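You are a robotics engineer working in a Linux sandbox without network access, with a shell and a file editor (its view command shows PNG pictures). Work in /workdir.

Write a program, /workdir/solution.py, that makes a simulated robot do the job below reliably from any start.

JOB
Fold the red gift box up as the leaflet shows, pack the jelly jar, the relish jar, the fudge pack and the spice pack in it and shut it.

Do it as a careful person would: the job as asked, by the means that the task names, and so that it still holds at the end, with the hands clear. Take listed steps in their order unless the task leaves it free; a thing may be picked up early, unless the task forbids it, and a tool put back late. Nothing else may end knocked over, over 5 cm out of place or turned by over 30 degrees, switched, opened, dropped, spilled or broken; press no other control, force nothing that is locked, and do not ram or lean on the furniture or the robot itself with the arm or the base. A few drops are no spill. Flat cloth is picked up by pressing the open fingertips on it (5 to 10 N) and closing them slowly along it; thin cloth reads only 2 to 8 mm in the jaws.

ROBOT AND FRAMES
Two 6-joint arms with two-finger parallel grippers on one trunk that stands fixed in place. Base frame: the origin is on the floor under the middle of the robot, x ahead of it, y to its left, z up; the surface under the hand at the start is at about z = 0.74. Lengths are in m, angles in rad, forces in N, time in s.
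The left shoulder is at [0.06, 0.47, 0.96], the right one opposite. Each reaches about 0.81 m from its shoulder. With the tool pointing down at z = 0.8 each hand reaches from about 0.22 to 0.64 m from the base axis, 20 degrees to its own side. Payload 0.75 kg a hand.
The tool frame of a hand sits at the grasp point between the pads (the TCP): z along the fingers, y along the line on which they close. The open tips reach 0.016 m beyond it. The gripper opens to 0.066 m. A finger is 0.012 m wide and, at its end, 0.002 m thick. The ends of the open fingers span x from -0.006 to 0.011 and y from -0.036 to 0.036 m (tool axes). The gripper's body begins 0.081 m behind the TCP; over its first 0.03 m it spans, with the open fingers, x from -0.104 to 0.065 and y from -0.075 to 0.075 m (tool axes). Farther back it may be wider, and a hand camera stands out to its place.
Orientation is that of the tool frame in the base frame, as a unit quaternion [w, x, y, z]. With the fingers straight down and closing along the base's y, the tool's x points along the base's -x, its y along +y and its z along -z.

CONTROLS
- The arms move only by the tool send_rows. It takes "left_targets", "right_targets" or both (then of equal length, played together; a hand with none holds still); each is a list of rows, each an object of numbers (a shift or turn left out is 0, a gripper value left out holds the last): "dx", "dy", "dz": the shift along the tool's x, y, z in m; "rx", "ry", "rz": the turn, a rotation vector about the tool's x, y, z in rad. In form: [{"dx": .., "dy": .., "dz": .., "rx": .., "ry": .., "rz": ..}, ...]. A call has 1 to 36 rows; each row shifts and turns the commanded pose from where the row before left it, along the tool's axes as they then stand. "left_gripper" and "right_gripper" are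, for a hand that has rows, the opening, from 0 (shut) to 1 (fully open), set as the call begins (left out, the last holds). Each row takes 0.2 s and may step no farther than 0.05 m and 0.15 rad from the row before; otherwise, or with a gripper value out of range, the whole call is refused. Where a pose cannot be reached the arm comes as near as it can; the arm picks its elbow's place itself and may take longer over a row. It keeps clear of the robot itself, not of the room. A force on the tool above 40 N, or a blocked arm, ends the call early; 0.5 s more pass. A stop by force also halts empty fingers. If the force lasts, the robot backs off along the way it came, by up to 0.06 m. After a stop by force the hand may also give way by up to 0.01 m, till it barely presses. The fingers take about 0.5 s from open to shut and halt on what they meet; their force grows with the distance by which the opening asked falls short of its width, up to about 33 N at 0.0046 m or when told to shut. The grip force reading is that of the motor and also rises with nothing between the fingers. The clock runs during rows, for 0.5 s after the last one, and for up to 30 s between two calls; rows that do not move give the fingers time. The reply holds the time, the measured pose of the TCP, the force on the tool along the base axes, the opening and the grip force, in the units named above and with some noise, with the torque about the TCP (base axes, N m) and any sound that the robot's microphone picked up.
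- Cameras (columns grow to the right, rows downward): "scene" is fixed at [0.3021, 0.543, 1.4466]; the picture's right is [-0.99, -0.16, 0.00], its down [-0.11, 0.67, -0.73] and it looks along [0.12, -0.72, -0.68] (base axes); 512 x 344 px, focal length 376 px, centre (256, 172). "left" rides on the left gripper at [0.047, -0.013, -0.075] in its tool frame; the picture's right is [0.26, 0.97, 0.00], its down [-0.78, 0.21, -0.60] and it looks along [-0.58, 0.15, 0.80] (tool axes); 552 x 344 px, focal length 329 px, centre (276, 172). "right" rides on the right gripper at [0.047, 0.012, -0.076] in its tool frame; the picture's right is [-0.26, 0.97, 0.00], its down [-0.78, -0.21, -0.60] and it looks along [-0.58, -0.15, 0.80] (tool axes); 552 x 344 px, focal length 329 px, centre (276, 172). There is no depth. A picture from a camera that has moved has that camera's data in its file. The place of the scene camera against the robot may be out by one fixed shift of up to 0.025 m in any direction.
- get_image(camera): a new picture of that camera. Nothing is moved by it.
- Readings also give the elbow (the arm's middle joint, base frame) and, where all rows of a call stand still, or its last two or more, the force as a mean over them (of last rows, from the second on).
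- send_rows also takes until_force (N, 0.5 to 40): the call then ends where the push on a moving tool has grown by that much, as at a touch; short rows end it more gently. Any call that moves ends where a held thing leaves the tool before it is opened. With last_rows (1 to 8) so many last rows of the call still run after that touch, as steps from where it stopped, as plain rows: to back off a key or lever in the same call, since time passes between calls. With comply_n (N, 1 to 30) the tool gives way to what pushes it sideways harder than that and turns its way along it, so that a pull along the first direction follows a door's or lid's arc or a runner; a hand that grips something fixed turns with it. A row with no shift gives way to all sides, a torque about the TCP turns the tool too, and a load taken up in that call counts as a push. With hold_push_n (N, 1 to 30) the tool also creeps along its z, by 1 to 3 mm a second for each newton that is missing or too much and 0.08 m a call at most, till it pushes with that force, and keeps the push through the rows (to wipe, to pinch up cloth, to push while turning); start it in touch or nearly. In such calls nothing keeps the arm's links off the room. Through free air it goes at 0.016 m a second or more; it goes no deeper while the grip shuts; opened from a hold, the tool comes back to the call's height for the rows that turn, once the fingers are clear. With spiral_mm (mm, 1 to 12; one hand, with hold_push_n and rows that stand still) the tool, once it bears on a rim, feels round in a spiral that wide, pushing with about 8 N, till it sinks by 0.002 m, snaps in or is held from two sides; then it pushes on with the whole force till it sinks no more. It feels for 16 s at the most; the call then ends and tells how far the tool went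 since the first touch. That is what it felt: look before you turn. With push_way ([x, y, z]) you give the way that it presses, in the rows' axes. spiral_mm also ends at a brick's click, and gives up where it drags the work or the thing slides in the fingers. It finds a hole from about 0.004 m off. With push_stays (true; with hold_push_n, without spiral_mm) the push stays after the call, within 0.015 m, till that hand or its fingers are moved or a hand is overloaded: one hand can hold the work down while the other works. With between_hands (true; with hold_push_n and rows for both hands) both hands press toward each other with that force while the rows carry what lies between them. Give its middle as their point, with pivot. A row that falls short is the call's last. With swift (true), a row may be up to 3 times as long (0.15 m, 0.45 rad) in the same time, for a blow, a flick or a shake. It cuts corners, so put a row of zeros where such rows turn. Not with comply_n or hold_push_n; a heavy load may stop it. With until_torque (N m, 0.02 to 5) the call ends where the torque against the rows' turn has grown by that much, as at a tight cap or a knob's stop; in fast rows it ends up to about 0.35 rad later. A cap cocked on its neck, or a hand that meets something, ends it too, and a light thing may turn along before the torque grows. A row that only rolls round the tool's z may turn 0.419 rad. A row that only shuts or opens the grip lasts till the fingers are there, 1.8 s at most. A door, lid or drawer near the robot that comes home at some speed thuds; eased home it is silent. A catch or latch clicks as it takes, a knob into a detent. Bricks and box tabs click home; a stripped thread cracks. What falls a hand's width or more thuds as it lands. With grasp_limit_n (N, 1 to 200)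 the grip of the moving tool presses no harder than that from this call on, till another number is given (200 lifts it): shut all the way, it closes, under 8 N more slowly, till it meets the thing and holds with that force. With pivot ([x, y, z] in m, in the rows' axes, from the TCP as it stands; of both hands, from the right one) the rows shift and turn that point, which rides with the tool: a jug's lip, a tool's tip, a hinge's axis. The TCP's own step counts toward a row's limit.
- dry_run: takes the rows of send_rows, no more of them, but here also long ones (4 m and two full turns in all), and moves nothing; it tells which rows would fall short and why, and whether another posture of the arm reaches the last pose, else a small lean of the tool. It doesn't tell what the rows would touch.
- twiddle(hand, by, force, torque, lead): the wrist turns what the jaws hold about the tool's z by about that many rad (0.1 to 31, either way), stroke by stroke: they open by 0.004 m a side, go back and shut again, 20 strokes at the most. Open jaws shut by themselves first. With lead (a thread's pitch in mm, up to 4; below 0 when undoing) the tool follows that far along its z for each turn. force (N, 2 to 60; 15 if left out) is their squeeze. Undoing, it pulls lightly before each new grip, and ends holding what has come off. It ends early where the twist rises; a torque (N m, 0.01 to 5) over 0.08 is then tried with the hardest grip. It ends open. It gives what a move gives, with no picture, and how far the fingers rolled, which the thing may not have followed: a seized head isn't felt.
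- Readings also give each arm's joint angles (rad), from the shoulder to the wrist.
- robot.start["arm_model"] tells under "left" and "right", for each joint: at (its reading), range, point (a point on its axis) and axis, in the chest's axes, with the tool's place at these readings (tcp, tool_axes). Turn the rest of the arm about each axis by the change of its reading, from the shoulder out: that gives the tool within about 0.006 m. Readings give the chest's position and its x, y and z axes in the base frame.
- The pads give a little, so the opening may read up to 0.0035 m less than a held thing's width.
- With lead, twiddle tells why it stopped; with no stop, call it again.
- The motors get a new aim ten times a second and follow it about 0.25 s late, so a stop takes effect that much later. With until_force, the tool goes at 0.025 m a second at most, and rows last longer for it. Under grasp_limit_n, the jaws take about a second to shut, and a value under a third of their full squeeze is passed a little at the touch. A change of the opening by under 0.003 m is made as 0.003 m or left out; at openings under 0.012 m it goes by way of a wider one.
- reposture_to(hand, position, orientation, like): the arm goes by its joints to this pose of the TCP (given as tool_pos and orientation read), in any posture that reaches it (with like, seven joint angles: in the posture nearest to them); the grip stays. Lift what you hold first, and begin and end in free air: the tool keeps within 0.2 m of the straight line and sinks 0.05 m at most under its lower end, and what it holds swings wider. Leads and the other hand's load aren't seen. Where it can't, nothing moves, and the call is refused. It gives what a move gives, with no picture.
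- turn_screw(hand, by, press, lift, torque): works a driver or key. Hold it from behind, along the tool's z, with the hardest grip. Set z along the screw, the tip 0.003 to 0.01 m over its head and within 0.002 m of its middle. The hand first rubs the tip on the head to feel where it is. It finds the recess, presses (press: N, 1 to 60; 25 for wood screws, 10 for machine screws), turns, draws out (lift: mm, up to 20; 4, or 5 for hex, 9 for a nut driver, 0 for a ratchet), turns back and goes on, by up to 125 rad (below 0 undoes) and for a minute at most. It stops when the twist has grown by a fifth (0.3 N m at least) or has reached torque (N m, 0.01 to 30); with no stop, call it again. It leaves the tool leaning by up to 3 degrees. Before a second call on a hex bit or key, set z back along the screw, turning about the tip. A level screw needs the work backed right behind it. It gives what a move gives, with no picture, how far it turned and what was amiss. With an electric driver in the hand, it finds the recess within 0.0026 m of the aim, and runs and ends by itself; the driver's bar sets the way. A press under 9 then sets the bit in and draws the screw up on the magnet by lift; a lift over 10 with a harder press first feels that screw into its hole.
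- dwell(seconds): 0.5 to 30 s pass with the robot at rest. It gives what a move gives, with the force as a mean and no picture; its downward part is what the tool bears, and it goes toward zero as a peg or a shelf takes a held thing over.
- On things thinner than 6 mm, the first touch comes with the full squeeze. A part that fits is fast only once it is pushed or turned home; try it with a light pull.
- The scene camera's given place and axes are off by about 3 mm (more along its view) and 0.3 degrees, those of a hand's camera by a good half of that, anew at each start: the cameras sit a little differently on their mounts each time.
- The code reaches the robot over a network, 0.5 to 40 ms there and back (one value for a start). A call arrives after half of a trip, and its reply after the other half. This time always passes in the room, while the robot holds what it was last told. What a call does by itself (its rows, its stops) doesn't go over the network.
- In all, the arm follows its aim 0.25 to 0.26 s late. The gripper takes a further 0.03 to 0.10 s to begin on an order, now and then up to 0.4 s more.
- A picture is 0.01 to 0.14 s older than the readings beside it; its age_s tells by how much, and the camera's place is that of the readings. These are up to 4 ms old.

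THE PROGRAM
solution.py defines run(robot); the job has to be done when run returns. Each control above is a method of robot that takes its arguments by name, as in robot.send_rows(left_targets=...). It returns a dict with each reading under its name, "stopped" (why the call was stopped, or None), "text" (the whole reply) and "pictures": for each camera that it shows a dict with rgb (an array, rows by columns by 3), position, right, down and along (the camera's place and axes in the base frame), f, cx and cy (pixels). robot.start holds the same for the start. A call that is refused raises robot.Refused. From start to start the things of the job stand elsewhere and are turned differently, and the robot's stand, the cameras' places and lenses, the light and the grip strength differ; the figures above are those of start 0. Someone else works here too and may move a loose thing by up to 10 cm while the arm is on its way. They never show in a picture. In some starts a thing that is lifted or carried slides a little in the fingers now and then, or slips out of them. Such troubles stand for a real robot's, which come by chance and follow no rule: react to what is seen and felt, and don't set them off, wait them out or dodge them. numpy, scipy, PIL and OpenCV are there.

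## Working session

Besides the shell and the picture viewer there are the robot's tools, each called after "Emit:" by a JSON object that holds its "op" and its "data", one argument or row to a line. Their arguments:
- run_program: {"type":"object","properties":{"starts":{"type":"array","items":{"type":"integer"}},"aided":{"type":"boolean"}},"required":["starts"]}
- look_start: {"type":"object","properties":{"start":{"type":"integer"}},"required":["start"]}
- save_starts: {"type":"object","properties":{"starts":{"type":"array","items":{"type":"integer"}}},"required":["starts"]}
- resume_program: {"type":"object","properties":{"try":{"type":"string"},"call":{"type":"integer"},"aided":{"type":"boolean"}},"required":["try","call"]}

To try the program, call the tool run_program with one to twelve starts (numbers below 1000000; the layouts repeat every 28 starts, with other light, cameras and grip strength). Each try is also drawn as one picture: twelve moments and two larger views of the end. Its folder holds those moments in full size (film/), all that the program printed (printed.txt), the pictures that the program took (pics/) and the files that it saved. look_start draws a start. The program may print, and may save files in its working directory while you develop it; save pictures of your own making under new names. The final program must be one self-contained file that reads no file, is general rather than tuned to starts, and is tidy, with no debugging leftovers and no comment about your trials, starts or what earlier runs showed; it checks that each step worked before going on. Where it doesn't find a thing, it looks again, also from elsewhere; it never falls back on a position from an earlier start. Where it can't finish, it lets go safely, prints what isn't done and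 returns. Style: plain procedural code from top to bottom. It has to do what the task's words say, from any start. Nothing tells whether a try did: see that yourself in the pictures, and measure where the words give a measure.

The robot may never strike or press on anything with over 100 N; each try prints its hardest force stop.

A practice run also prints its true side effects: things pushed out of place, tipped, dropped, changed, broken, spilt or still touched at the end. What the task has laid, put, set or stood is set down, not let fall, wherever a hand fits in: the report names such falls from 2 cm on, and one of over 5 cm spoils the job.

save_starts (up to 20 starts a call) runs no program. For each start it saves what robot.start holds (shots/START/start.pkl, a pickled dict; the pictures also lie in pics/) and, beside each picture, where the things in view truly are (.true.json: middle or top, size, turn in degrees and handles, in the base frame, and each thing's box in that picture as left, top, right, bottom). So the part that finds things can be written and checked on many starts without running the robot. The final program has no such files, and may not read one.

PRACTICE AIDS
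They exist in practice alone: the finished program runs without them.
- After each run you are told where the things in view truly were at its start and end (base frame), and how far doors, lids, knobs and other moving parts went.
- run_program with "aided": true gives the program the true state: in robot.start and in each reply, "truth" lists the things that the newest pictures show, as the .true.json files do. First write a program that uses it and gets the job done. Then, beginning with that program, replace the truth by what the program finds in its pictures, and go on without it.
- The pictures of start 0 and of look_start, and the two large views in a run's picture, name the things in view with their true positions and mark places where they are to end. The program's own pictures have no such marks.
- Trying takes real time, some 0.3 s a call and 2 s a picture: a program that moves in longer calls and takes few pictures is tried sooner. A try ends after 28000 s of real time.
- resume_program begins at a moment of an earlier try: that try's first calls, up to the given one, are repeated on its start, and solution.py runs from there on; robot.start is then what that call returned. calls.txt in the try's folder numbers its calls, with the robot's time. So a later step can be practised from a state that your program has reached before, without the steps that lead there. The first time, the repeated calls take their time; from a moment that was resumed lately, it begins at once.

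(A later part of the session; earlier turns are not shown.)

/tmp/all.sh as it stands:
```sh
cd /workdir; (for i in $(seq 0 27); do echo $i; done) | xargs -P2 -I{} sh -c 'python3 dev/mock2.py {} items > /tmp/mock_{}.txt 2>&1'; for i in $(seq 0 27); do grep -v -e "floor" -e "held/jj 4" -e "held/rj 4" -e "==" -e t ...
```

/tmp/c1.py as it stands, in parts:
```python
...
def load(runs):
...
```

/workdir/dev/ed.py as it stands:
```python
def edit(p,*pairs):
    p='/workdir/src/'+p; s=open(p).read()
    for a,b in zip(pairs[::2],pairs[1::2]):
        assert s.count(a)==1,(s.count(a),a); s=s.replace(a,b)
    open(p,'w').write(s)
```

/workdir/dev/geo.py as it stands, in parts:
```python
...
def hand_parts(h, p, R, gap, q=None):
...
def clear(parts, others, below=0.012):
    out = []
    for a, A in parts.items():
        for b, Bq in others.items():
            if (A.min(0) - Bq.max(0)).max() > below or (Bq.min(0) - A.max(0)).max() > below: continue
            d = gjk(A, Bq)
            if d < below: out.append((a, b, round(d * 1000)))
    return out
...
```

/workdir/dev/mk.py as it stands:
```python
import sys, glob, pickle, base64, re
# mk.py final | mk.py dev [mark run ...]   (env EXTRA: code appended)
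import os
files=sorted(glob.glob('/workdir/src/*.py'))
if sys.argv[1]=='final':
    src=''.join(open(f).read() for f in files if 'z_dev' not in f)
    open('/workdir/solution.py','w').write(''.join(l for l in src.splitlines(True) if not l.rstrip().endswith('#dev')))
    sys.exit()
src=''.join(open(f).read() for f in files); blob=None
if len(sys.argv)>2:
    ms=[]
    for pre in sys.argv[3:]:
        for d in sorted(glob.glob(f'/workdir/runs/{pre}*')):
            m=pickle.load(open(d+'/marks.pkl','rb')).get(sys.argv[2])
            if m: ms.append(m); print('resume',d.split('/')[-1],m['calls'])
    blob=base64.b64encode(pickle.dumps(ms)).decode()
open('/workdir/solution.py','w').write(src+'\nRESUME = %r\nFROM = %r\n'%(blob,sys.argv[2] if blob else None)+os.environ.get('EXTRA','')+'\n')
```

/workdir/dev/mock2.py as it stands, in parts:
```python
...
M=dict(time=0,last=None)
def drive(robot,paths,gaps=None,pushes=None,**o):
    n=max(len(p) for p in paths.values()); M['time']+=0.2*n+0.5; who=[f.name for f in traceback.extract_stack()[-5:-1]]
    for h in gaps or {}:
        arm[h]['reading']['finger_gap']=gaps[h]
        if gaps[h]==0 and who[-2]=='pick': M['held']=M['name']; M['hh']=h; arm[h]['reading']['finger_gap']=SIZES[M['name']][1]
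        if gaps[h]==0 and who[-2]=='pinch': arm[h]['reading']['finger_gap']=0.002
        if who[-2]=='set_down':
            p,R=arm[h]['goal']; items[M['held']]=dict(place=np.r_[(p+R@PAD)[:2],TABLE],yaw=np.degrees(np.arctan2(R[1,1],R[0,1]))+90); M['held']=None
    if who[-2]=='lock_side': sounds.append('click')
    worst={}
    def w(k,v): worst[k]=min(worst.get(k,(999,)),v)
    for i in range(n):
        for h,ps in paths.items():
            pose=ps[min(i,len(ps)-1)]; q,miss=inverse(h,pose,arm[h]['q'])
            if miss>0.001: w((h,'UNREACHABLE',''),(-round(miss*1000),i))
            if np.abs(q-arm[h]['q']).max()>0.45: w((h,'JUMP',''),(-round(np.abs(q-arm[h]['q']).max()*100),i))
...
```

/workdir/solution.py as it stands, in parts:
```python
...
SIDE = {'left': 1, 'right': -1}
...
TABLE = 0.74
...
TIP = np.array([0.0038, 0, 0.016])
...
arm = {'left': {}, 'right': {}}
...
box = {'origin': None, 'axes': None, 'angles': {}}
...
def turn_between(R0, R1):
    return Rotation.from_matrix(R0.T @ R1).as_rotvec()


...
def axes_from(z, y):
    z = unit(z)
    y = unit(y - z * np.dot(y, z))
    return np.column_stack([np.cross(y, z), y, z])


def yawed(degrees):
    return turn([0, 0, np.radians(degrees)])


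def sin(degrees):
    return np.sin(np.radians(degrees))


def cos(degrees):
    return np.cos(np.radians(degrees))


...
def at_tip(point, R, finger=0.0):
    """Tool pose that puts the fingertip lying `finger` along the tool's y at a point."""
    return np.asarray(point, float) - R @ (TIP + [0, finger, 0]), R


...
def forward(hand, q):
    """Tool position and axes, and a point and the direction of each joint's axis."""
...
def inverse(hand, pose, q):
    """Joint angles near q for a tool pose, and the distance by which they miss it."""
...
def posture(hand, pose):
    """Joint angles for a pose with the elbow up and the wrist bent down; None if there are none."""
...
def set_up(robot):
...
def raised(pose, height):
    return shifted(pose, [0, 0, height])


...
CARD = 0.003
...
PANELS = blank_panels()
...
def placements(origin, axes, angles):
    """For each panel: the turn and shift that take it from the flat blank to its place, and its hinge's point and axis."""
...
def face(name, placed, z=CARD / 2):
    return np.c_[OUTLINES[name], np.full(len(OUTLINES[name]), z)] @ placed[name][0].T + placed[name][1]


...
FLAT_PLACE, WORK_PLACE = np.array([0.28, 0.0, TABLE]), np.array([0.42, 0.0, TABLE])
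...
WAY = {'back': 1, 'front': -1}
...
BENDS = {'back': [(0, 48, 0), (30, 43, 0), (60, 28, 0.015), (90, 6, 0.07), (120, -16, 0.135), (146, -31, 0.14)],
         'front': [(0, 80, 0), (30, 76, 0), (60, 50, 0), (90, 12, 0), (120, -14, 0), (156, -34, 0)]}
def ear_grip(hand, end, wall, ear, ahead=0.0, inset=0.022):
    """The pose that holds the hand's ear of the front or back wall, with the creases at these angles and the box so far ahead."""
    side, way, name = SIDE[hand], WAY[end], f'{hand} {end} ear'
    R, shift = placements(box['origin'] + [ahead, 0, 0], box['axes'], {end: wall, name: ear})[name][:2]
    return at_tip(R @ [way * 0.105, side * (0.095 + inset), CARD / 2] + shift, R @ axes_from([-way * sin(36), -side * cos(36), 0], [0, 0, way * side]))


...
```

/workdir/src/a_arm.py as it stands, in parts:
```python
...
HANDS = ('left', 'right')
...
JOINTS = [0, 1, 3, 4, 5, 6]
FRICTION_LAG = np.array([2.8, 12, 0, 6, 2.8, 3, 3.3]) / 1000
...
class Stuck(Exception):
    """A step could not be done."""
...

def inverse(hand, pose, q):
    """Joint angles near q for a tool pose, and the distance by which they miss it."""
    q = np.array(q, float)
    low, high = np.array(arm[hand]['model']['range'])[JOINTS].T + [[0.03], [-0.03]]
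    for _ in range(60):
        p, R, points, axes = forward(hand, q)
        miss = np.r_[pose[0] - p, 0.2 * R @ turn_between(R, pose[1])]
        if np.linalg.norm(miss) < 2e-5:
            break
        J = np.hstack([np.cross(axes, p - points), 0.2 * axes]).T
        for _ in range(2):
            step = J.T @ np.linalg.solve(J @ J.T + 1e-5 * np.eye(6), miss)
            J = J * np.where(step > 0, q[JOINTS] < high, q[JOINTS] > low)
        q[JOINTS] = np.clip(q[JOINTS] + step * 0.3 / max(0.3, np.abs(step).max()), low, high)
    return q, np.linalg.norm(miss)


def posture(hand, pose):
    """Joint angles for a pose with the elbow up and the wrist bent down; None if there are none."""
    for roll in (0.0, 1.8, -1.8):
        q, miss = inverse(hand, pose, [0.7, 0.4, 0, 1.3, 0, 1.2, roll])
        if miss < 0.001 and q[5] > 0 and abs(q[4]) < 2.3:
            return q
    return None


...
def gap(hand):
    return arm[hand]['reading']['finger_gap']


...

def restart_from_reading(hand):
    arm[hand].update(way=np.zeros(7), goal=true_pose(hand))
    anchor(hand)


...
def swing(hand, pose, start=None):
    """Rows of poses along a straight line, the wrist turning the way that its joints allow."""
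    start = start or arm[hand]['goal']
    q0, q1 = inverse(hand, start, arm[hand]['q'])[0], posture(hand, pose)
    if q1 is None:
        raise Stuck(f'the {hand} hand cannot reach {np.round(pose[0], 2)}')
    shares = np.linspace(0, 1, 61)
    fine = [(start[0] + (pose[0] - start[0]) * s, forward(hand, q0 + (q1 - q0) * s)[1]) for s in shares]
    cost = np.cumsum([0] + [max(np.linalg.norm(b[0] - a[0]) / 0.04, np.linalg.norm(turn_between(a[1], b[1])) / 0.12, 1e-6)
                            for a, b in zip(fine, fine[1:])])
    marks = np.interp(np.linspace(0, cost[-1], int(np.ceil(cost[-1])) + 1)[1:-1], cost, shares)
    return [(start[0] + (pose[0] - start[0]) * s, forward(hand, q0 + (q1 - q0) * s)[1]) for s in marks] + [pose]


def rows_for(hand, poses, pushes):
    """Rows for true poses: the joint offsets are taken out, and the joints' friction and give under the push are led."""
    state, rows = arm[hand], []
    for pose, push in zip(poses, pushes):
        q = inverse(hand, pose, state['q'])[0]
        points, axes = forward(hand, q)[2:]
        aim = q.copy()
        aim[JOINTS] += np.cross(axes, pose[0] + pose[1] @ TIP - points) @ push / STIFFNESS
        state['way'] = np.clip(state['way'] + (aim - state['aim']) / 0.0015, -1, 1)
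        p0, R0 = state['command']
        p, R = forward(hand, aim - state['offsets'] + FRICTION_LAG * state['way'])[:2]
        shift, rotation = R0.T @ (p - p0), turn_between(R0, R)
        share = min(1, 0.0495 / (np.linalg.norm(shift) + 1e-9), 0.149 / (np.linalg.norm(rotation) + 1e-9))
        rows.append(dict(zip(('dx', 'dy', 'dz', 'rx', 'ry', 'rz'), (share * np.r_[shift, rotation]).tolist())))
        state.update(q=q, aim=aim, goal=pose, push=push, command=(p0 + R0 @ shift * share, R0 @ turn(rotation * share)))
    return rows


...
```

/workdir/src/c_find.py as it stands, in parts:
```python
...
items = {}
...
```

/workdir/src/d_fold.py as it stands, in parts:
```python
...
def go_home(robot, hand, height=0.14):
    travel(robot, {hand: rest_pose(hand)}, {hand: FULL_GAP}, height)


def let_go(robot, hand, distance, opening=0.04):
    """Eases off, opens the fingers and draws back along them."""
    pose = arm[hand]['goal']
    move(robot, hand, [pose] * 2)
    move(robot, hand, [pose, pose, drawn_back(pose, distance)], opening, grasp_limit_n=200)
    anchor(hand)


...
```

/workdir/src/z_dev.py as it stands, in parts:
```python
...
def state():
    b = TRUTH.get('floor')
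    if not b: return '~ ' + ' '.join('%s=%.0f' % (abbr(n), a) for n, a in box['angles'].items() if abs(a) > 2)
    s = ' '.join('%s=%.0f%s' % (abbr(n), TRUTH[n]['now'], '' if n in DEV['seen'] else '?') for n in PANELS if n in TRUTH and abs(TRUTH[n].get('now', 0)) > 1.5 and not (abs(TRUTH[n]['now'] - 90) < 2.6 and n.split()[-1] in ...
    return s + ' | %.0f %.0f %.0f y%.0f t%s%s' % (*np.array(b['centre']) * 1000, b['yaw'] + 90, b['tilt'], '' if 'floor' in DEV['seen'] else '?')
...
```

```bash
cd /workdir; python3 - <<'E'
s=open('dev/mock2.py').read()
s=s.replace("items[M['held']]=dict(place=","items[M['held']]=dict(items[M['held']],place=")
open('dev/mock2.py','w').write(s)
E
python3 dev/mk.py dev; cat /tmp/all.sh; time python3 dev/mock2.py 22 all
```

```text
cd /workdir; (for i in $(seq 0 27); do echo $i; done) | xargs -P2 -I{} sh -c 'python3 dev/mock2.py {} items > /tmp/mock_{}.txt 2>&1'; for i in $(seq 0 27); do grep -v -e "floor" -e "held/jj 4" -e "held/rj 4" -e "==" -e took -e "^start" -e "lim1/ [0-9]*@[0-9]*$" -e "draw_nearer . rows . f+/.p 0@.; . f-/.p 0@.$" /tmp/mock_$i.txt | cut -c1-170 | head -8 | sed "s/^parked/$i:/"; done; grep -c took /tmp/mock_?.txt /tmp/mock_??.txt | cut -d: -f2 | tr '\n' ' '
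start 22 [ 0.334 -0.049] -26 jel 0.30 0.18 rel 0.38 -0.35 fud 0.54 0.18 spi 0.49 -0.36
27s == survey
34s   took fudge pack ('left',)
55s   took relish jar ('right',)
74s   took jelly jar ('left',)
   ? clear_table>shift_item>set_down 5 rows l lim1/ 9@2
   ? clear_table>shift_item>set_down 3 rows l lim1/ 9@0
parked jel 0.67 0.24 164 rel 0.57 -0.36 167 fud 0.59 0.23 181 spi 0.49 -0.36 -172
101s == flat
   ? fold_tray>fold_wall>take_ear 29 rows l lim6/ 6@25
   ? fold_wall>take_ear 4 rows l lim6/ 9@2
   ? fold_wall>take_ear 4 rows l lim6/ 8@0
   ? fold_wall>take_ear>pinch 1 rows l lim6/ 8@0
   ? fold_wall>take_ear>pinch 3 rows l lim6/ 8@0
164s == back
164s == work
224s == front
298s == lears
365s == rears
392s == router
   ? hold_back>take_hold>pinch 7 rows l rail/lw 2@6
   ? hold_back>take_hold>pinch 3 rows l rail/lw 2@0
   ? hold_back>lean_back_wall 6 rows l rail/lw 2@0
409s == held
   ? fold_tray>lean_back_wall 6 rows l rail/lw 2@0
423s == rolled
   ? fold_tray>lock_side 4 rows r block/lid 0@0; r block/rw 0@0
   ? fold_tray>lock_side 4 rows r block/lid 0@0; r block/rw 0@0
   ? fold_tray>lock_side 3 rows r block/lid 0@0; r block/rw 0@0
   ? fold_tray>lock_side 6 rows r block/lid 0@0; r block/rw 0@0
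   ? fold_tray>lock_side 3 rows r block/lid 0@0; r block/rw 0@0
429s == right
   ? fold_tray>let_go 2 rows l rail/lw 2@0
   ? fold_tray>let_go 6 rows l rail/lw 2@0
463s == louter
   ? fold_tray>roll_side 2 rows l block/lw 3@1
   ? fold_tray>roll_side 2 rows l block/lid 3@1; l block/lw 2@0
   ? fold_tray>roll_side 2 rows l block/lid 3@0; l block/lw 3@0
   ? fold_tray>lock_side 4 rows l block/lid 3@0; l block/lw 3@0
   ? fold_tray>lock_side 4 rows l block/lid 3@0; l block/lw 3@0
   ? fold_tray>lock_side 3 rows l block/lid 3@0; l block/lw 3@0
   ? fold_tray>lock_side 6 rows l block/lid 3@0; l block/lw 3@0
   ? fold_tray>lock_side 3 rows l block/lid 3@0; l block/lw 3@0
   ? fold_tray>let_go 2 rows l block/lid 3@0; l block/lw 3@0
   ? fold_tray>let_go 5 rows l block/lid 3@0; l block/lw 3@0
   ? fold_tray>let_go 2 rows r block/lid 3@0; r block/rw 3@0
   ? fold_tray>let_go 5 rows r block/lid 3@0; r block/rw 3@0
499s   took jelly jar ('left',)
519s == jelly jar
529s   took relish jar ('right',)
   ? pack>put_in>set_down 3 rows r f-/jj 3@0
548s == relish jar
558s   took fudge pack ('left',)
   ? pack>put_in>set_down 5 rows l f+/floor 5@3; l f+/front 4@3; l f-/floor 5@3; l f-/front 4@3
   ? pack>put_in>set_down 3 rows l f+/floor 5@0; l f+/front 4@0; l f-/floor 5@0; l f-/front 4@0
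577s == fudge pack
584s   took spice pack ('right',)
   ? pack>put_in>set_down 5 rows r f+/floor 5@3; r f+/front 4@3; r f-/floor 5@3; r f-/front 4@3
   ? pack>put_in>set_down 3 rows r f+/floor 5@0; r f+/front 4@0; r f-/floor 5@0; r f-/front 4@0
608s == spice pack
683s == wings
708s == creased
747s == end
real	0m9.505s
user	0m9.631s
sys	0m0.056s
```

```bash
cd /workdir; ls runs | tail -14; cut -c1-200 runs/054_start22/dev.txt 2>/dev/null | tail -30 || ls runs/054*
```

```text
052_start5
053_start2
054_start11
054_start13
054_start14
054_start15
054_start17
054_start18
054_start20
054_start21
054_start22
054_start4
054_start7
054_start9
bias [-2.6  1.   0. ] 0.12 cpu 7.9 items [-2.4  0.   0. ] [-2.4 -2.   0. ] [-1.4 -2.   1. ] [0.6 0.  1. ]
table [0.235 0.5  ] [0.363 0.42 ] leaflet [0.64 0.09 0.74] scene [-8.1  8.2 11.6  1.9  0.8  0.6]
    [  9.   3.   4. -29.  -0. -17.] [-0.6  0.3 -0.5  0.2 -0.8  0. ]
    [ -3.   3.   1.  19.   5. -22.] [ 0.5  1.   1.1 -1.5  1.  -0.4]
22 20s == step0  | 334 -49 741 y-26 t0
   item 25 fudge pack 0.97 [-0.4 -1.   1. ] [538. 181. 750.] 0
27 36s   took fudge pack [ 81.  292.1   4.5] g35.2 [-8.  4.  3.]  | 334 -49 741 y-26 t0
30 42s   down [109.  367.1   4.8] g35.2 [ 0. -0.  5.]  | 334 -49 741 y-26 t0
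   item 34 fudge pack 0.89 [-1.4 -1.  -1. ] [594. 235. 750.] 0
   item 41 relish jar 0.92 [-0.4  0.   0. ] [ 377. -347.  760.] 0
43 59s   took relish jar [166.8 250.3  16.7] g42.0 [4. 2. 6.]  | 334 -49 741 y-26 t0
46 64s   down [335.  164.   16.6] g42.0 [-10.  -3.   9.]  | 334 -49 741 y-26 t0
   item 50 relish jar 0.96 [0.6 0.  0. ] [ 566. -344.  760.] 0
   item 55 jelly jar 0.95 [-3.4 -1.   0. ] [302. 185. 760.] 0
57 81s   took jelly jar [-131.3  196.6    9.7] g42.0 [-2.  2.  2.]  | 334 -49 741 y-26 t0
60 89s   down [181.1 409.9   8.4] g42.0 [-10.   3.   8.]  | 334 -49 741 y-26 t0
   item 64 jelly jar 0.89 [-5.4 -1.   0. ] [678. 241. 760.] 0
64 93s == step1  | 334 -49 741 y-26 t0
   see 69 find_box share 0.94 err [-0.5 -0.7  0.1] 
   see 79 find_box share 0.95 err [-1.1 -1.1 -0.2] 
79 110s   dragged  | 295 3 742 y-4 t0
79 110s == flat  | 295 3 742 y-4 t0
   see 84 look share 0.85 err [-0.8 -1.  -0.3] 
86 120s   butt [ 85.8 152.9  -1.2] g66.0 [-9. 18.  8.]  | 295 3 742 y-4 t0
88 124s   up [89.8 80.1 58.9] g65.5 [-10.   8.   8.] lbe=104 | 297 4 742 y-5 t0
96 137s END lbe=50 | 288 -17 742 y-7 t0
```

```bash
cd /workdir; cat > /tmp/q1.py <<'E'
import pickle,numpy as np
exec(open('/workdir/solution.py').read())
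class Fake:
    def __init__(s): s.start=pickle.load(open('/workdir/shots/22/start.pkl','rb'))
set_up(Fake())
print(arm['left']['model']['range'])
for hand,end,place in (('left','back',FLAT_PLACE),('right','front',WORK_PLACE)):
  held=BENDS[end][0][1]
  for dx,dy in ((0,0),(0.017,0),(-0.017,0),(0,0.017),(0,-0.017)):
    for yaw in (-8,-4,0,4,8):
      box.update(origin=place+[dx,dy,0],axes=yawed(yaw),angles={})
      out=[]
      for ear,inset,up in ((50,0.075,0.03),(35,0.075,0.03),(70,0.075,0.03),(held,0.022,0)):
        p,R=ear_grip(hand,end,0,ear,inset=inset); pose=raised(at_tip(p+R@TIP,ear_grip(hand,end,0,held)[1]),up)
        q,miss=inverse(hand,pose,[0.7,0.4,0,1.3,0,1.2,1.8*SIDE[hand]])
        q2=posture(hand,pose)
        out.append('%s %s'%(np.round(q2[4:],2) if q2 is not None else None,'' if q2 is not None else (np.round(q[4:],2),round(miss*1000,1))))
      print(hand,dx,dy,yaw,*out)
E
python3 /tmp/q1.py
```

```text
[[-3.05433, 3.05433], [-1.81514, 1.22173], [0.0, 0.0], [0.03491, 3.10669], [-3.05433, 3.05433], [-1.8326, 2.19911], [-3.05433, 3.05433]]
left 0 0 -8 None (array([0.78, 1.63, 3.02]), np.float64(3.6)) [0.77 1.62 3.  ]  None (array([0.82, 1.61, 3.02]), np.float64(13.1)) None (array([0.81, 1.55, 3.02]), np.float64(1.8))
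left 0 0 -4 [0.81 1.55 3.02]  [0.79 1.53 2.98]  None (array([0.84, 1.54, 3.02]), np.float64(9.7)) [0.84 1.46 3.01] 
left 0 0 0 [0.84 1.47 3.01]  [0.83 1.45 2.96]  None (array([0.87, 1.46, 3.02]), np.float64(6.7)) [0.88 1.38 2.98] 
left 0 0 4 [0.87 1.39 2.99]  [0.87 1.38 2.94]  None (array([0.9 , 1.39, 3.02]), np.float64(4.0)) [0.92 1.3  2.95] 
left 0 0 8 [0.92 1.32 2.97]  [0.91 1.3  2.91]  None (array([0.93, 1.33, 3.02]), np.float64(1.4)) [0.98 1.23 2.91] 
left 0.017 0 -8 None (array([0.78, 1.66, 3.02]), np.float64(8.6)) None (array([0.76, 1.67, 3.02]), np.float64(1.9)) None (array([0.82, 1.64, 3.02]), np.float64(17.9)) None (array([0.81, 1.58, 3.02]), np.float64(7.5))
left 0.017 0 -4 None (array([0.8 , 1.58, 3.02]), np.float64(4.5)) [0.79 1.58 3.01]  None (array([0.84, 1.56, 3.02]), np.float64(14.1)) None (array([0.83, 1.5 , 3.02]), np.float64(2.4))
left 0.017 0 0 None (array([0.83, 1.5 , 3.02]), np.float64(1.1)) [0.82 1.49 2.99]  None (array([0.87, 1.49, 3.02]), np.float64(10.7)) [0.86 1.42 3.01] 
left 0.017 0 4 [0.86 1.43 3.01]  [0.85 1.41 2.96]  None (array([0.89, 1.42, 3.02]), np.float64(7.7)) [0.91 1.34 2.98] 
left 0.017 0 8 [0.9  1.35 2.99]  [0.9  1.34 2.94]  None (array([0.93, 1.35, 3.02]), np.float64(4.9)) [0.95 1.26 2.95] 
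left -0.017 0 -8 [0.79 1.59 3.02]  [0.77 1.58 2.98]  None (array([0.82, 1.58, 3.02]), np.float64(8.7)) [0.82 1.5  3.  ] 
left -0.017 0 -4 [0.81 1.51 3.  ]  [0.8  1.49 2.95]  None (array([0.84, 1.51, 3.02]), np.float64(5.8)) [0.85 1.42 2.97] 
left -0.017 0 0 [0.85 1.43 2.98]  [0.84 1.41 2.93]  None (array([0.87, 1.44, 3.02]), np.float64(3.1)) [0.9  1.34 2.95] 
left -0.017 0 4 [0.89 1.36 2.96]  [0.88 1.34 2.91]  [0.9  1.37 3.02]  [0.94 1.27 2.92] 
left -0.017 0 8 [0.94 1.29 2.94]  [0.93 1.27 2.89]  [0.95 1.3  3.01]  [1.   1.2  2.88] 
left 0 0.017 -8 [0.76 1.64 3.01]  [0.75 1.62 2.97]  None (array([0.79, 1.62, 3.02]), np.float64(7.3)) [0.79 1.55 3.  ] 
left 0 0.017 -4 [0.79 1.55 2.99]  [0.78 1.54 2.95]  None (array([0.82, 1.55, 3.02]), np.float64(4.4)) [0.83 1.46 2.97] 
left 0 0.017 0 [0.82 1.47 2.97]  [0.81 1.46 2.93]  None (array([0.84, 1.48, 3.02]), np.float64(1.7)) [0.87 1.38 2.94] 
left 0 0.017 4 [0.86 1.4  2.95]  [0.85 1.38 2.91]  [0.87 1.41 3.02]  [0.91 1.31 2.91] 
left 0 0.017 8 [0.9  1.33 2.94]  [0.9  1.31 2.88]  [0.91 1.34 3.  ]  [0.96 1.24 2.88] 
left 0 -0.017 -8 None (array([0.81, 1.61, 3.02]), np.float64(9.4)) None (array([0.78, 1.62, 3.02]), np.float64(2.7)) None (array([0.84, 1.59, 3.02]), np.float64(18.9)) None (array([0.83, 1.53, 3.02]), np.float64(8.0))
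left 0 -0.017 -4 None (array([0.83, 1.53, 3.02]), np.float64(5.5)) [0.81 1.53 3.01]  None (array([0.86, 1.52, 3.02]), np.float64(15.1)) None (array([0.86, 1.46, 3.02]), np.float64(3.0))
left 0 -0.017 0 None (array([0.86, 1.46, 3.02]), np.float64(2.1)) [0.84 1.45 2.99]  None (array([0.89, 1.45, 3.02]), np.float64(11.8)) [0.89 1.38 3.01] 
left 0 -0.017 4 [0.89 1.38 3.02]  [0.88 1.37 2.97]  None (array([0.92, 1.38, 3.02]), np.float64(8.7)) [0.94 1.3  2.98] 
left 0 -0.017 8 [0.93 1.31 3.  ]  [0.93 1.29 2.94]  None (array([0.96, 1.31, 3.02]), np.float64(5.8)) [0.99 1.23 2.95] 
right 0 0 -8 [-1.01  0.71  2.24]  [-1.08  0.67  2.32]  [-0.94  0.76  2.15]  [-1.1   0.68  2.37] 
right 0 0 -4 [-1.07  0.63  2.2 ]  [-1.16  0.6   2.3 ]  [-0.98  0.68  2.11]  [-1.19  0.61  2.38] 
right 0 0 0 [-1.14  0.56  2.17]  [-1.25  0.52  2.28]  [-1.03  0.61  2.06]  [-1.29  0.54  2.39] 
right 0 0 4 [-1.2   0.48  2.13]  [-1.34  0.45  2.27]  [-1.07  0.53  2.01]  [-1.4   0.48  2.42] 
right 0 0 8 [-1.27  0.4   2.09]  [-1.44  0.37  2.25]  [-1.11  0.45  1.95]  [-1.53  0.42  2.45] 
right 0.017 0 -8 [-1.02  0.69  2.2 ]  [-1.09  0.65  2.29]  [-0.94  0.74  2.11]  [-1.1   0.66  2.34] 
right 0.017 0 -4 [-1.07  0.61  2.16]  [-1.17  0.58  2.26]  [-0.98  0.66  2.07]  [-1.19  0.59  2.34] 
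right 0.017 0 0 [-1.14  0.53  2.12]  [-1.25  0.5   2.24]  [-1.02  0.59  2.02]  [-1.29  0.53  2.35] 
right 0.017 0 4 [-1.19  0.46  2.08]  [-1.34  0.42  2.22]  [-1.06  0.51  1.96]  [-1.4   0.46  2.37] 
right 0.017 0 8 [-1.25  0.38  2.03]  [-1.43  0.34  2.2 ]  [-1.09  0.43  1.9 ]  [-1.53  0.4   2.4 ] 
right -0.017 0 -8 [-1.    0.73  2.27]  [-1.07  0.69  2.36]  [-0.93  0.78  2.18]  [-1.09  0.69  2.4 ] 
right -0.017 0 -4 [-1.07  0.66  2.24]  [-1.15  0.62  2.34]  [-0.98  0.71  2.15]  [-1.18  0.63  2.41] 
right -0.017 0 0 [-1.13  0.58  2.21]  [-1.24  0.55  2.32]  [-1.03  0.63  2.11]  [-1.28  0.56  2.43] 
right -0.017 0 4 [-1.2   0.5   2.18]  [-1.34  0.47  2.31]  [-1.08  0.55  2.06]  [-1.4   0.5   2.45] 
right -0.017 0 8 [-1.28  0.42  2.14]  [-1.45  0.39  2.3 ]  [-1.12  0.47  2.01]  [-1.53  0.44  2.49] 
right 0 0.017 -8 [-0.98  0.73  2.21]  [-1.05  0.7   2.29]  [-0.91  0.79  2.12]  [-1.05  0.7   2.32] 
right 0 0.017 -4 [-1.04  0.66  2.17]  [-1.12  0.62  2.27]  [-0.95  0.71  2.08]  [-1.13  0.63  2.33] 
right 0 0.017 0 [-1.09  0.58  2.14]  [-1.2   0.54  2.24]  [-0.99  0.63  2.04]  [-1.22  0.56  2.33] 
right 0 0.017 4 [-1.15  0.5   2.1 ]  [-1.28  0.47  2.22]  [-1.03  0.55  1.99]  [-1.32  0.5   2.35] 
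right 0 0.017 8 [-1.21  0.42  2.05]  [-1.37  0.39  2.2 ]  [-1.07  0.48  1.93]  [-1.44  0.43  2.37] 
right 0 -0.017 -8 [-1.04  0.69  2.26]  [-1.12  0.65  2.36]  [-0.96  0.74  2.17]  [-1.15  0.65  2.42] 
right 0 -0.017 -4 [-1.11  0.61  2.23]  [-1.21  0.58  2.34]  [-1.01  0.66  2.13]  [-1.25  0.59  2.44] 
right 0 -0.017 0 [-1.18  0.53  2.2 ]  [-1.31  0.5   2.33]  [-1.06  0.58  2.09]  [-1.36  0.53  2.46] 
right 0 -0.017 4 [-1.26  0.46  2.17]  [-1.41  0.43  2.32]  [-1.11  0.51  2.04]  [-1.48  0.47  2.49] 
right 0 -0.017 8 [-1.33  0.38  2.13]  [-1.53  0.35  2.32]  [-1.16  0.43  1.98]  [-1.63  0.41  2.53] 
```

```bash
cd /workdir; cat > /tmp/q1.py <<'E'
import pickle,numpy as np
exec(open('/workdir/solution.py').read())
frame=axes_from
exec(open('/workdir/dev/geo.py').read())
class Fake:
    def __init__(s): s.start=pickle.load(open('/workdir/shots/22/start.pkl','rb'))
set_up(Fake())
arm['left']['model']['range'][6]=[-4,4]
def eg(hand,end,wall,ear,inset,ang):
    side, way, name = SIDE[hand], WAY[end], f'{hand} {end} ear'
    R, shift = placements(box['origin'], box['axes'], {end: wall, name: ear})[name][:2]
    return at_tip(R @ [way * 0.105, side * (0.095 + inset), CARD / 2] + shift, R @ axes_from([-way * sin(ang), -side * cos(ang), 0], [0, 0, way * side]))
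box.update(origin=FLAT_PLACE,axes=yawed(0),angles={})
for held in (48,44,40,36):
  for ang in (26,31,36,41):
    pose=eg('left','back',0,held,0.022,ang)
    q,miss=inverse('left',pose,[0.7,0.4,0,1.3,0,1.2,2.5])
    P=hand_parts('left',*pose,0.016)
    print(held,ang,np.round(q,2),round(miss*1000,1),{k:round((v[:,2].min()-TABLE)*1000) for k,v in P.items()})
E
python3 /tmp/q1.py; grep -h "pinch.*lbe\|pinch.*rfe" runs/054_start*/dev.txt | head -24 | cut -c1-150
```

```text
48 26 [0.5  0.84 0.   1.52 0.94 1.15 2.9 ] 0.0 {'f+': 22, 'f-': 10, 'rail': 18, 'cam': 40, 'block': 88, 'wrist': 69}
48 31 [0.5  0.9  0.   1.42 0.9  1.27 2.94] 0.0 {'f+': 21, 'f-': 10, 'rail': 14, 'cam': 33, 'block': 87, 'wrist': 63}
48 36 [0.49 0.96 0.   1.31 0.88 1.38 2.98] 0.0 {'f+': 21, 'f-': 10, 'rail': 9, 'cam': 27, 'block': 84, 'wrist': 57}
48 41 [0.49 1.03 0.   1.19 0.86 1.5  3.01] 0.0 {'f+': 21, 'f-': 9, 'rail': 4, 'cam': 20, 'block': 82, 'wrist': 51}
44 26 [0.48 0.85 0.   1.54 1.01 1.16 2.8 ] 0.0 {'f+': 21, 'f-': 9, 'rail': 10, 'cam': 35, 'block': 80, 'wrist': 61}
44 31 [0.48 0.91 0.   1.44 0.96 1.27 2.85] 0.0 {'f+': 21, 'f-': 9, 'rail': 5, 'cam': 29, 'block': 79, 'wrist': 56}
44 36 [0.48 0.97 0.   1.33 0.93 1.38 2.89] 0.0 {'f+': 21, 'f-': 8, 'rail': 1, 'cam': 23, 'block': 77, 'wrist': 50}
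44 41 [0.48 1.04 0.   1.21 0.9  1.5  2.93] 0.0 {'f+': 20, 'f-': 8, 'rail': -4, 'cam': 16, 'block': 74, 'wrist': 44}
40 26 [0.46 0.87 0.   1.55 1.07 1.18 2.71] 0.0 {'f+': 20, 'f-': 7, 'rail': 1, 'cam': 29, 'block': 72, 'wrist': 53}
40 31 [0.46 0.93 0.   1.45 1.02 1.29 2.76] 0.0 {'f+': 20, 'f-': 7, 'rail': -3, 'cam': 24, 'block': 70, 'wrist': 48}
40 36 [0.46 0.99 0.   1.34 0.98 1.39 2.81] 0.0 {'f+': 20, 'f-': 7, 'rail': -7, 'cam': 18, 'block': 69, 'wrist': 43}
40 41 [0.46 1.05 0.   1.23 0.95 1.5  2.86] 0.0 {'f+': 20, 'f-': 7, 'rail': -11, 'cam': 12, 'block': 66, 'wrist': 37}
36 26 [0.45 0.89 0.   1.56 1.13 1.21 2.62] 0.0 {'f+': 20, 'f-': 6, 'rail': -7, 'cam': 24, 'block': 63, 'wrist': 45}
36 31 [0.44 0.95 0.   1.46 1.07 1.3  2.68] 0.0 {'f+': 19, 'f-': 6, 'rail': -11, 'cam': 19, 'block': 62, 'wrist': 40}
36 36 [0.45 1.   0.   1.35 1.03 1.41 2.73] 0.0 {'f+': 19, 'f-': 5, 'rail': -14, 'cam': 14, 'block': 60, 'wrist': 35}
36 41 [0.45 1.07 0.   1.24 0.99 1.52 2.78] 0.0 {'f+': 19, 'f-': 5, 'rail': -18, 'cam': 9, 'block': 58, 'wrist': 30}
95 127s   pinch [106.1 109.5  17.3] g1.8 [-14.   8.   7.] lbe=48 | 295 -6 742 y0 t0
125 190s   pinch [-100.9   98.8   22.6] g1.9 [-4. -7.  8.] back=80? lbe=6 rfe=82 | 433 -4 742 y-3 t0
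142 237s   pinch [-61.9  46.4  39.3] g1.8 [-7. -7.  3.] back=73 lfe=-11 lbe=6? rfe=7 | 429 6 742 y-3 t0
172 314s   pinch [-63.1  46.7  37.4] g1.8 [-6.  6.  4.] back=72 lfe=98 rfe=7 | 429 7 742 y-3 t0
222 419s   pinch [88.6 69.7 74.1] g1.8 [-7.  3.  3.] back=72 lfe=97 rfe=102 ro=30 rt=6 ri=4 | 430 4 742 y-3 t0
108 156s   pinch [104.8 108.4  17.3] g1.9 [-1.  2.  5.] lbe=48 | 286 8 742 y-4 t0
138 219s   pinch [-104.5   99.4   22.1] g1.9 [-3. -6.  4.] back=78? lbe=4 rfe=80 | 435 5 742 y-2 t0
165 278s   pinch [-63.6  46.1  38.7] g1.9 [-7. -7.  6.] back=69 lbe=3? rfe=6 | 425 0 742 y0 t0
195 356s   pinch [-63.3  47.1  41.2] g1.9 [-6.  6.  5.] back=69 rfe=6 | 427 0 742 y0 t0
90 122s   pinch [106.4 109.4  19.2] g1.8 [-16.   8.   7.] lbe=48 | 288 3 742 y-3 t0
121 186s   pinch [-105.2   99.1   24.8] g1.8 [-3. -7.  4.] back=80? lbe=6 rfe=80 | 428 3 742 y-4 t0
148 246s   pinch [-63.2  46.9  39.9] g1.8 [-4. -6.  4.] back=72 lfe=-11 lbe=5? rfe=7 | 426 4 742 y-1 t0
178 322s   pinch [-64.2  46.2  38.1] g1.8 [-5.  6.  5.] back=70 rfe=7 | 427 4 742 y-1 t0
228 427s   pinch [89.4 67.7 73.9] g1.9 [-10.   4.   5.] back=71 rfe=87 ro=28 rt=2 ri=10 | 426 6 741 y0 t0
123 158s   pinch [105.7 107.1  17.2] g1.9 [-2.  3.  5.] lbe=47 | 289 -3 742 y1 t0
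153 221s   pinch [-104.1   96.1   22.5] g1.9 [-3. -8.  5.] back=79 lbe=4 rfe=80 | 437 -1 742 y3 t0
170 268s   pinch [-63.8  48.6  38.3] g1.9 [-4. -4.  4.] back=73 lfe=-10 lbe=4? rfe=7 | 436 5 742 y4 t0
200 346s   pinch [-63.2  47.2  41. ] g1.9 [-3.  4.  3.] back=72 lfe=84 rfe=7 | 437 7 742 y4 t0
250 452s   pinch [89.4 66.2 73.7] g1.9 [-11.   5.   4.] back=71 lfe=84 rfe=83 ro=28 rt=7 ri=4 | 438 6 742 y4 t0
91 122s   pinch [105.9 107.1  17.9] g1.8 [-9.  5.  7.] lbe=47 | 282 -7 742 y3 t0
121 185s   pinch [-103.7   98.8   21.6] g1.8 [-3. -5.  6.] back=79? lbe=6 rfe=82 | 428 -5 742 y4 t0
148 244s   pinch [-63.3  47.2  38. ] g1.8 [-4. -6.  5.] back=72 lfe=-6 lbe=5? rfe=7 | 421 -2 742 y1 t0
178 322s   pinch [-63.7  44.8  39.7] g1.8 [-2.  3.  5.] back=70 lbe=86 rfe=7 | 420 0 742 y1 t0
228 428s   pinch [91.6 67.6 71. ] g1.8 [-11.   5.   6.] front=86? back=70 lbe=85 ro=34 ri=2 | 420 1 742 y2 t0
```

```bash
cd /workdir; cat > /tmp/q1.py <<'E'
import pickle,numpy as np
exec(open('/workdir/solution.py').read())
frame=axes_from
exec(open('/workdir/dev/geo.py').read())
class Fake:
    def __init__(s): s.start=pickle.load(open('/workdir/shots/22/start.pkl','rb'))
set_up(Fake())
arm['left']['model']['range'][6]=[-4,4]
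def eg(hand,end,wall,ear,ahead,inset,ang):
    side, way, name = SIDE[hand], WAY[end], f'{hand} {end} ear'
    R, shift = placements(box['origin']+[ahead,0,0], box['axes'], {end: wall, name: ear})[name][:2]
    return at_tip(R @ [way * 0.105, side * (0.095 + inset), CARD / 2] + shift, R @ axes_from([-way * sin(ang), -side * cos(ang), 0], [0, 0, way * side]))
box.update(origin=FLAT_PLACE,axes=yawed(0),angles={})
for ang,first in ((36,48),(32,46),(30,46)):
  q=[0.7,0.4,0,1.3,0,1.2,2.5]
  for wall,ear,ahead in [(0,first,0)]+BENDS['back'][1:]:
    pose=eg('left','back',wall,ear,ahead,0.022,ang)
    q,miss=inverse('left',pose,q)
    P=hand_parts('left',*pose,0.016)
    pl=placements(box['origin']+[ahead,0,0],box['axes'],{'back':wall,'left back ear':ear})
    B={n:np.vstack([face(n,pl,0),face(n,pl,CARD)]) for n in PANELS}
    print(ang,wall,np.round(q,2),round(miss*1000,1),{k:round((v[:,2].min()-TABLE)*1000) for k,v in P.items() if k in('rail','cam','block','wrist')},clear({k:v for k,v in P.items() if k[0]!='f'},B,0.02))
E
python3 /tmp/q1.py
```

```text
36 0 [0.49 0.96 0.   1.31 0.88 1.38 2.98] 0.0 {'rail': 9, 'cam': 27, 'block': 84, 'wrist': 57} []
36 30 [0.57 0.64 0.   1.78 0.98 0.85 2.53] 0.0 {'rail': 54, 'cam': 89, 'block': 101, 'wrist': 107} []
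36 60 [0.59 0.54 0.   2.06 1.57 0.61 1.48] 0.0 {'rail': 52, 'cam': 108, 'block': 47, 'wrist': 94} [('cam', 'left wing', 16)]
36 90 [0.49 0.64 0.   1.98 1.71 0.74 0.66] 0.0 {'rail': 69, 'cam': 117, 'block': 17, 'wrist': 88} [('cam', 'left wing', 11)]
36 120 [0.45 0.71 0.   1.77 1.5  0.72 0.24] 0.0 {'rail': 38, 'cam': 112, 'block': 28, 'wrist': 79} [('cam', 'left wing', 16)]
36 146 [ 0.54  0.65  0.    1.88  1.74  0.49 -0.42] 0.0 {'rail': 33, 'cam': 99, 'block': 70, 'wrist': 86} []
32 0 [0.49 0.92 0.   1.41 0.93 1.29 2.9 ] 0.0 {'rail': 9, 'cam': 30, 'block': 82, 'wrist': 58} []
32 30 [0.58 0.61 0.   1.84 1.07 0.77 2.44] 0.0 {'rail': 52, 'cam': 90, 'block': 94, 'wrist': 105} []
32 60 [0.58 0.54 0.   2.1  1.76 0.63 1.29] 0.0 {'rail': 47, 'cam': 105, 'block': 37, 'wrist': 87} []
32 90 [0.47 0.67 0.   1.99 1.79 0.82 0.57] 0.0 {'rail': 62, 'cam': 112, 'block': 6, 'wrist': 79} [('cam', 'left wing', 18)]
32 120 [0.42 0.75 0.   1.74 1.51 0.8  0.21] 0.0 {'rail': 33, 'cam': 109, 'block': 18, 'wrist': 72} []
32 146 [ 0.51  0.67  0.    1.85  1.64  0.57 -0.35] 0.0 {'rail': 30, 'cam': 99, 'block': 63, 'wrist': 82} []
30 0 [0.49 0.89 0.   1.45 0.94 1.24 2.88] 0.0 {'rail': 10, 'cam': 32, 'block': 83, 'wrist': 61} []
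30 30 [0.58 0.6  0.   1.88 1.13 0.74 2.39] 0.0 {'rail': 50, 'cam': 90, 'block': 90, 'wrist': 103} []
30 60 [0.58 0.55 0.   2.12 1.85 0.65 1.21] 0.0 {'rail': 44, 'cam': 104, 'block': 32, 'wrist': 84} []
30 90 [0.46 0.68 0.   1.99 1.83 0.86 0.53] 0.0 {'rail': 59, 'cam': 110, 'block': 1, 'wrist': 74} []
30 120 [0.41 0.76 0.   1.73 1.52 0.84 0.2 ] 0.0 {'rail': 30, 'cam': 107, 'block': 13, 'wrist': 68} []
30 146 [ 0.49  0.68  0.    1.83  1.6   0.62 -0.32] 0.0 {'rail': 28, 'cam': 99, 'block': 59, 'wrist': 80} []
```

```bash
cd /workdir; cat > /tmp/q1.py <<'E'
import pickle,numpy as np
exec(open('/workdir/solution.py').read())
class Fake:
    def __init__(s): s.start=pickle.load(open('/workdir/shots/22/start.pkl','rb'))
set_up(Fake())
hand,end,place='left','back',FLAT_PLACE
held=48
for dx,dy,yaw in ((0.017,0,-6),(0,-0.017,-6),(0.012,-0.012,-4)):
      box.update(origin=place+[dx,dy,0],axes=yawed(yaw),angles={})
      for ear,inset,up in ((50,0.075,0.03),(70,0.075,0.03),(50,0.04,0),(held,0.022,0)):
        p,R=ear_grip(hand,end,0,ear,inset=inset); pose=raised(at_tip(p+R@TIP,ear_grip(hand,end,0,held)[1]),up)
        q,miss=inverse(hand,pose,[0.5,0.9,0,1.3,0.8,1.4,2.9])
        p,R=forward(hand,q)[:2]
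        print(dx,dy,yaw,round(miss*1000,1),'tip',np.round((p+R@TIP-pose[0]-pose[1]@TIP)@R*1000,1),np.round(np.degrees(turn_between(pose[1],R)),1))
E
python3 /tmp/q1.py
```

```text
0.017 0 -6 6.5 tip [-1.8 -2.   0.9] [-0.6  0.5  1.4]
0.017 0 -6 15.9 tip [-4.5 -5.   2. ] [-1.5  1.4  3.4]
0.017 0 -6 3.4 tip [-1.1 -1.   0.4] [-0.3  0.3  0.7]
0.017 0 -6 4.9 tip [-1.7 -1.3  0.5] [-0.5  0.5  1. ]
0 -0.017 -6 7.4 tip [-1.9 -2.3  0.9] [-0.7  0.6  1.6]
0 -0.017 -6 17.0 tip [-4.5 -5.3  2. ] [-1.8  1.4  3.6]
0 -0.017 -6 4.0 tip [-1.2 -1.2  0.4] [-0.4  0.4  0.8]
0 -0.017 -6 5.4 tip [-1.7 -1.5  0.5] [-0.6  0.6  1.1]
0.012 -0.012 -4 7.0 tip [-1.7 -2.2  0.8] [-0.7  0.5  1.5]
0.012 -0.012 -4 16.6 tip [-4.3 -5.2  1.9] [-1.8  1.4  3.5]
0.012 -0.012 -4 3.5 tip [-1.  -1.   0.4] [-0.4  0.3  0.7]
0.012 -0.012 -4 4.9 tip [-1.5 -1.4  0.5] [-0.5  0.5  1. ]
```

```bash
cd /workdir; exec 2>&1; python3 - <<'E'
exec(open('/workdir/dev/ed.py').read())
edit('a_arm.py','''def posture(hand, pose):
    """Joint angles for a pose with the elbow up and the wrist bent down; None if there are none."""''','''def posture(hand, pose, slack=0.001):
    """Joint angles for a pose with the elbow up and the wrist bent down; None if there are none."""''',
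'if miss < 0.001 and q[5] > 0','if miss < slack and q[5] > 0',
'''    if q1 is None:
        raise Stuck(f'the {hand} hand cannot reach''','''    if q1 is None:
        q1 = posture(hand, pose, 0.025)
    if q1 is None:
        raise Stuck(f'the {hand} hand cannot reach''',
'''        p, R = forward(hand, aim - state['offsets'] + FRICTION_LAG * state['way'])[:2]
''','''        p, R = forward(hand, np.clip(aim - state['offsets'] + FRICTION_LAG * state['way'], *joint_limits(hand, 0.005)))[:2]
''',
'''def inverse(hand, pose, q):''','''def joint_limits(hand, margin):
    low, high = np.array(arm[hand]['model']['range']).T
    return np.minimum(low + margin, high), np.maximum(high - margin, low)


def inverse(hand, pose, q):''',
'''    low, high = np.array(arm[hand]['model']['range'])[JOINTS].T + [[0.03], [-0.03]]
''','''    low, high = (limits[JOINTS] for limits in joint_limits(hand, 0.03))
''')
edit('f_lid.py','''        restart_from_reading(hand)
        if arm[hand]['goal'][0][2] < TABLE + 0.17 or gap(hand) < 0.01:
            let_go(robot, hand, 0.07, max(0.03, gap(hand) + 0.01))
        go_home(robot, hand)''','''        if not arm[hand]['push'].any():
            restart_from_reading(hand)
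        if arm[hand]['goal'][0][2] < TABLE + 0.17 or gap(hand) < 0.01:
            let_go(robot, hand, 0.07, max(0.03, gap(hand) + 0.01))
    for hand in HANDS:
        go_home(robot, hand)''')
E
sed -n '/== router/,$p' runs/054_start7/dev.txt | cut -c1-190
```

```text
275 497s == router back=71 lfe=103 rfe=98 ro=28 rt=3 ri=8 | 414 10 742 y0 t0
279 500s   let go [-63.2  73.1  91.5] g39.8 [ 9. -9. -5.] back=71? lfe=103 rfe=98 ro=29 rt=3 ri=8 | 414 8 741 y0 t0
   BAD 284 look share 0.77 err [-4.8  0.7 -0.4] front-15 *back+0 lfe-13 rfe-8
287 513s   pinch [89.1 68.3 73.9] g1.8 [-14.   5.   5.] back=72 lfe=103 rfe=98? ro=30 rt=3 ri=8 | 412 7 742 y0 t0
   see 290 look share 0.57 err [-3.5  2.1 -0.8] front-15 lfe-13 rfe-8
290 515s == held back=87 lfe=103 rfe=98? ro=30 rt=3 ri=8 | 412 7 741 y0 t0
291 517s   under [-32.2 217.9  56.4] g66.0 [-7. -3.  6.] back=87 lfe=103 rfe=98? ro=34 rt=3 ri=8 | 412 7 742 y0 t0
293 521s   over [-35.9 115.1 115.3] g66.0 [-7. -7.  3.] back=87 lfe=103? rfe=98 ro=76 rt=8 ri=13 | 412 7 741 y0 t0
295 522s   over [-35.8  76.3  96.9] g65.8 [-7. -8.  6.] back=87 lfe=103? rfe=98 rt=20 ri=27 | 412 7 741 y0 t0
297 524s   over [-33.6  53.3  71. ] g66.0 [-4. -6.  7.] back=87 lfe=103? rfe=98 rt=67 ri=26 | 412 8 741 y0 t0
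299 526s   down 202 [-33.2  51.   53. ] g54.1 [-8. -9.  4.] back=87 lfe=103? rfe=98 rt=87 ri=26 | 412 8 741 y0 t0
301 527s   down 225 [-29.   57.6  34.4] g39.8 [-5. -8.  6.] back=87 lfe=103? rfe=93 rt=99 ri=40 | 412 10 741 y0 t0
303 528s   down 248 [-28.5  71.5  21.7] g26.0 [ -7. -10.   6.] back=87 lfe=103? rt=99 ri=61 | 413 10 741 y0 t0
304 530s == rolled lid=3 lfe=103? rt=99 ri=61 | 413 10 741 y0 t0
306 533s   pinched [-25.5  92.5  18.2] g8.3 [ 2.  7. -1.] lid=3 lfe=103? rt=71 ri=109 | 414 11 741 y0 t0
   ! call 308 ['<lambda>', 'lock_side', 'move'] ['heard: click, click']
310 537s   slid [-24.   92.5   9.6] g8.6 [ 5.  8. 23.] front=84 lid=3 lfe=103? rt=80 ri=100 | 414 11 741 y1 t0
310 537s == right front=84 lid=3 lfe=103? rt=80 ri=100 | 414 11 741 y1 t0
   see 316 look share 0.83 err [-3.6 -0.2  0.2] front-11 lfe-13
   see 319 look share 0.82 err [-3.1 -1.3 -0.1] front-11 lfe-13
321 550s   butt [-40.9 234.5  -0.4] g66.0 [-11.  19.  10.] front=84 lfe=103 rt=81 ri=100 | 415 10 742 y0 t0
323 553s   up [-38.9 203.6  53.2] g66.0 [-9.  9.  2.] front=84 lfe=103 lo=12 lt=21 li=18 rt=81 ri=100 | 415 9 742 y0 t0
   see 326 look share 0.85 err [-3.  -0.3 -0.5] front-11 lfe-13 *li+2
331 570s   up [-19.7 106.2  48. ] g66.0 [-0.  6.  7.] front=84 lfe=103 lo=80 lt=-7 li=-4 rt=81 ri=100 | 416 8 742 y-1 t0
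   see 334 look share 0.79 err [-2.7  0.5  0.2] front-11 lfe-13 *lo+0 *li-2
334 572s == louter front=84 lfe=103 lo=33 li=2 rt=81 ri=100 | 416 8 742 y-1 t0
335 575s   under [-33.5 218.5  55.4] g65.8 [-7.  2.  5.] front=84 lfe=103 lo=33 li=2 rt=81 ri=100 | 416 8 742 y-1 t0
337 579s   over [-35.4 116.7 116.1] g65.8 [-3.  3. -4.] front=84 lfe=103 lo=78 lt=4 li=5 rt=81 ri=100 | 416 8 742 y-1 t0
339 580s   over [-32.5  81.2  97.4] g65.5 [-8. 10.  5.] front=84 lfe=103 lt=17 li=14 rt=81 ri=100 | 416 8 742 y-1 t0
341 582s   over [-32.9  55.5  70.7] g65.8 [-7.  7.  4.] front=84 lfe=103 lt=76 li=13 rt=81 ri=100 | 416 8 742 y-1 t0
343 583s   down 202 [-30.4  51.3  58. ] g54.1 [-8.  8.  8.] front=84 lfe=105 lt=66 li=41 rt=81 ri=100 | 416 8 742 y-1 t0
   ! call 344 ['<lambda>', 'roll_side', 'move'] ['stopped in row 2 (left hand): the held thing left the tool; the commanded pose is now the measured one']
347 587s   down 225 [-29.9  57.9  34.6] g40.0 [-5.  4. -1.] front=84 lt=78 li=61 rt=81 ri=99 | 416 8 742 y-1 t0
349 589s   down 248 [-27.2  72.7  23.7] g24.2 [-8. 11.  5.] front=84 lt=82 li=80 rt=81 ri=99 | 418 7 742 y-2 t0
351 592s   pinched [-29.   93.3  11.9] g8.3 [ 2. -5. -8.] front=84 lt=68 li=112 rt=81 ri=99 | 417 7 742 y-2 t0
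355 596s   slid [-25.1  93.4   6.2] g8.3 [-0.  1. 17.] front=84 lt=70 li=110 rt=81 ri=99 | 418 7 742 y-2 t0
357 599s   pinched [-27.5  93.7  25.9] g8.3 [ 4. -8. -3.] front=84 lt=69 li=111 rt=82 ri=99 | 416 8 742 y-1 t0
361 604s   slid [-27.6  93.9   3. ] g8.3 [ 2. -4.  3.] front=84 lt=76 li=104 rt=82 ri=99 | 416 8 742 y-1 t0
363 608s   pinched [-28.3  94.5  24. ] g8.3 [ 0. -2. -3.] front=84 lt=71 li=109 rt=82 ri=99 | 415 9 742 y-1 t0
367 612s   slid [-28.5  94.5   3.3] g8.3 [ 2. -4.  4.] front=84 lt=78 li=102 rt=82 ri=98 | 415 9 742 y-1 t0
369 616s   pinched [-27.9  95.1  24. ] g8.3 [ 1. -1. -3.] front=84 lt=72 li=108 rt=82 ri=98 | 415 9 742 y-1 t0
373 621s   slid [-28.1  94.8   2.9] g8.3 [-1.  2. 18.] front=84 lt=76 li=104 rt=82 ri=98 | 415 9 742 y-1 t0
   ! call 379 ['<lambda>', 'let_go', 'move'] ["right hand out of reach, approached as far as the arm can: row 1 (row 1: the arm can't take that pose from this posture; short by 0.0 m and 0.0
381 633s END lo=51 lt=44 li=65 rt=82 ri=97 | 407 7 741 y-2 t0
```

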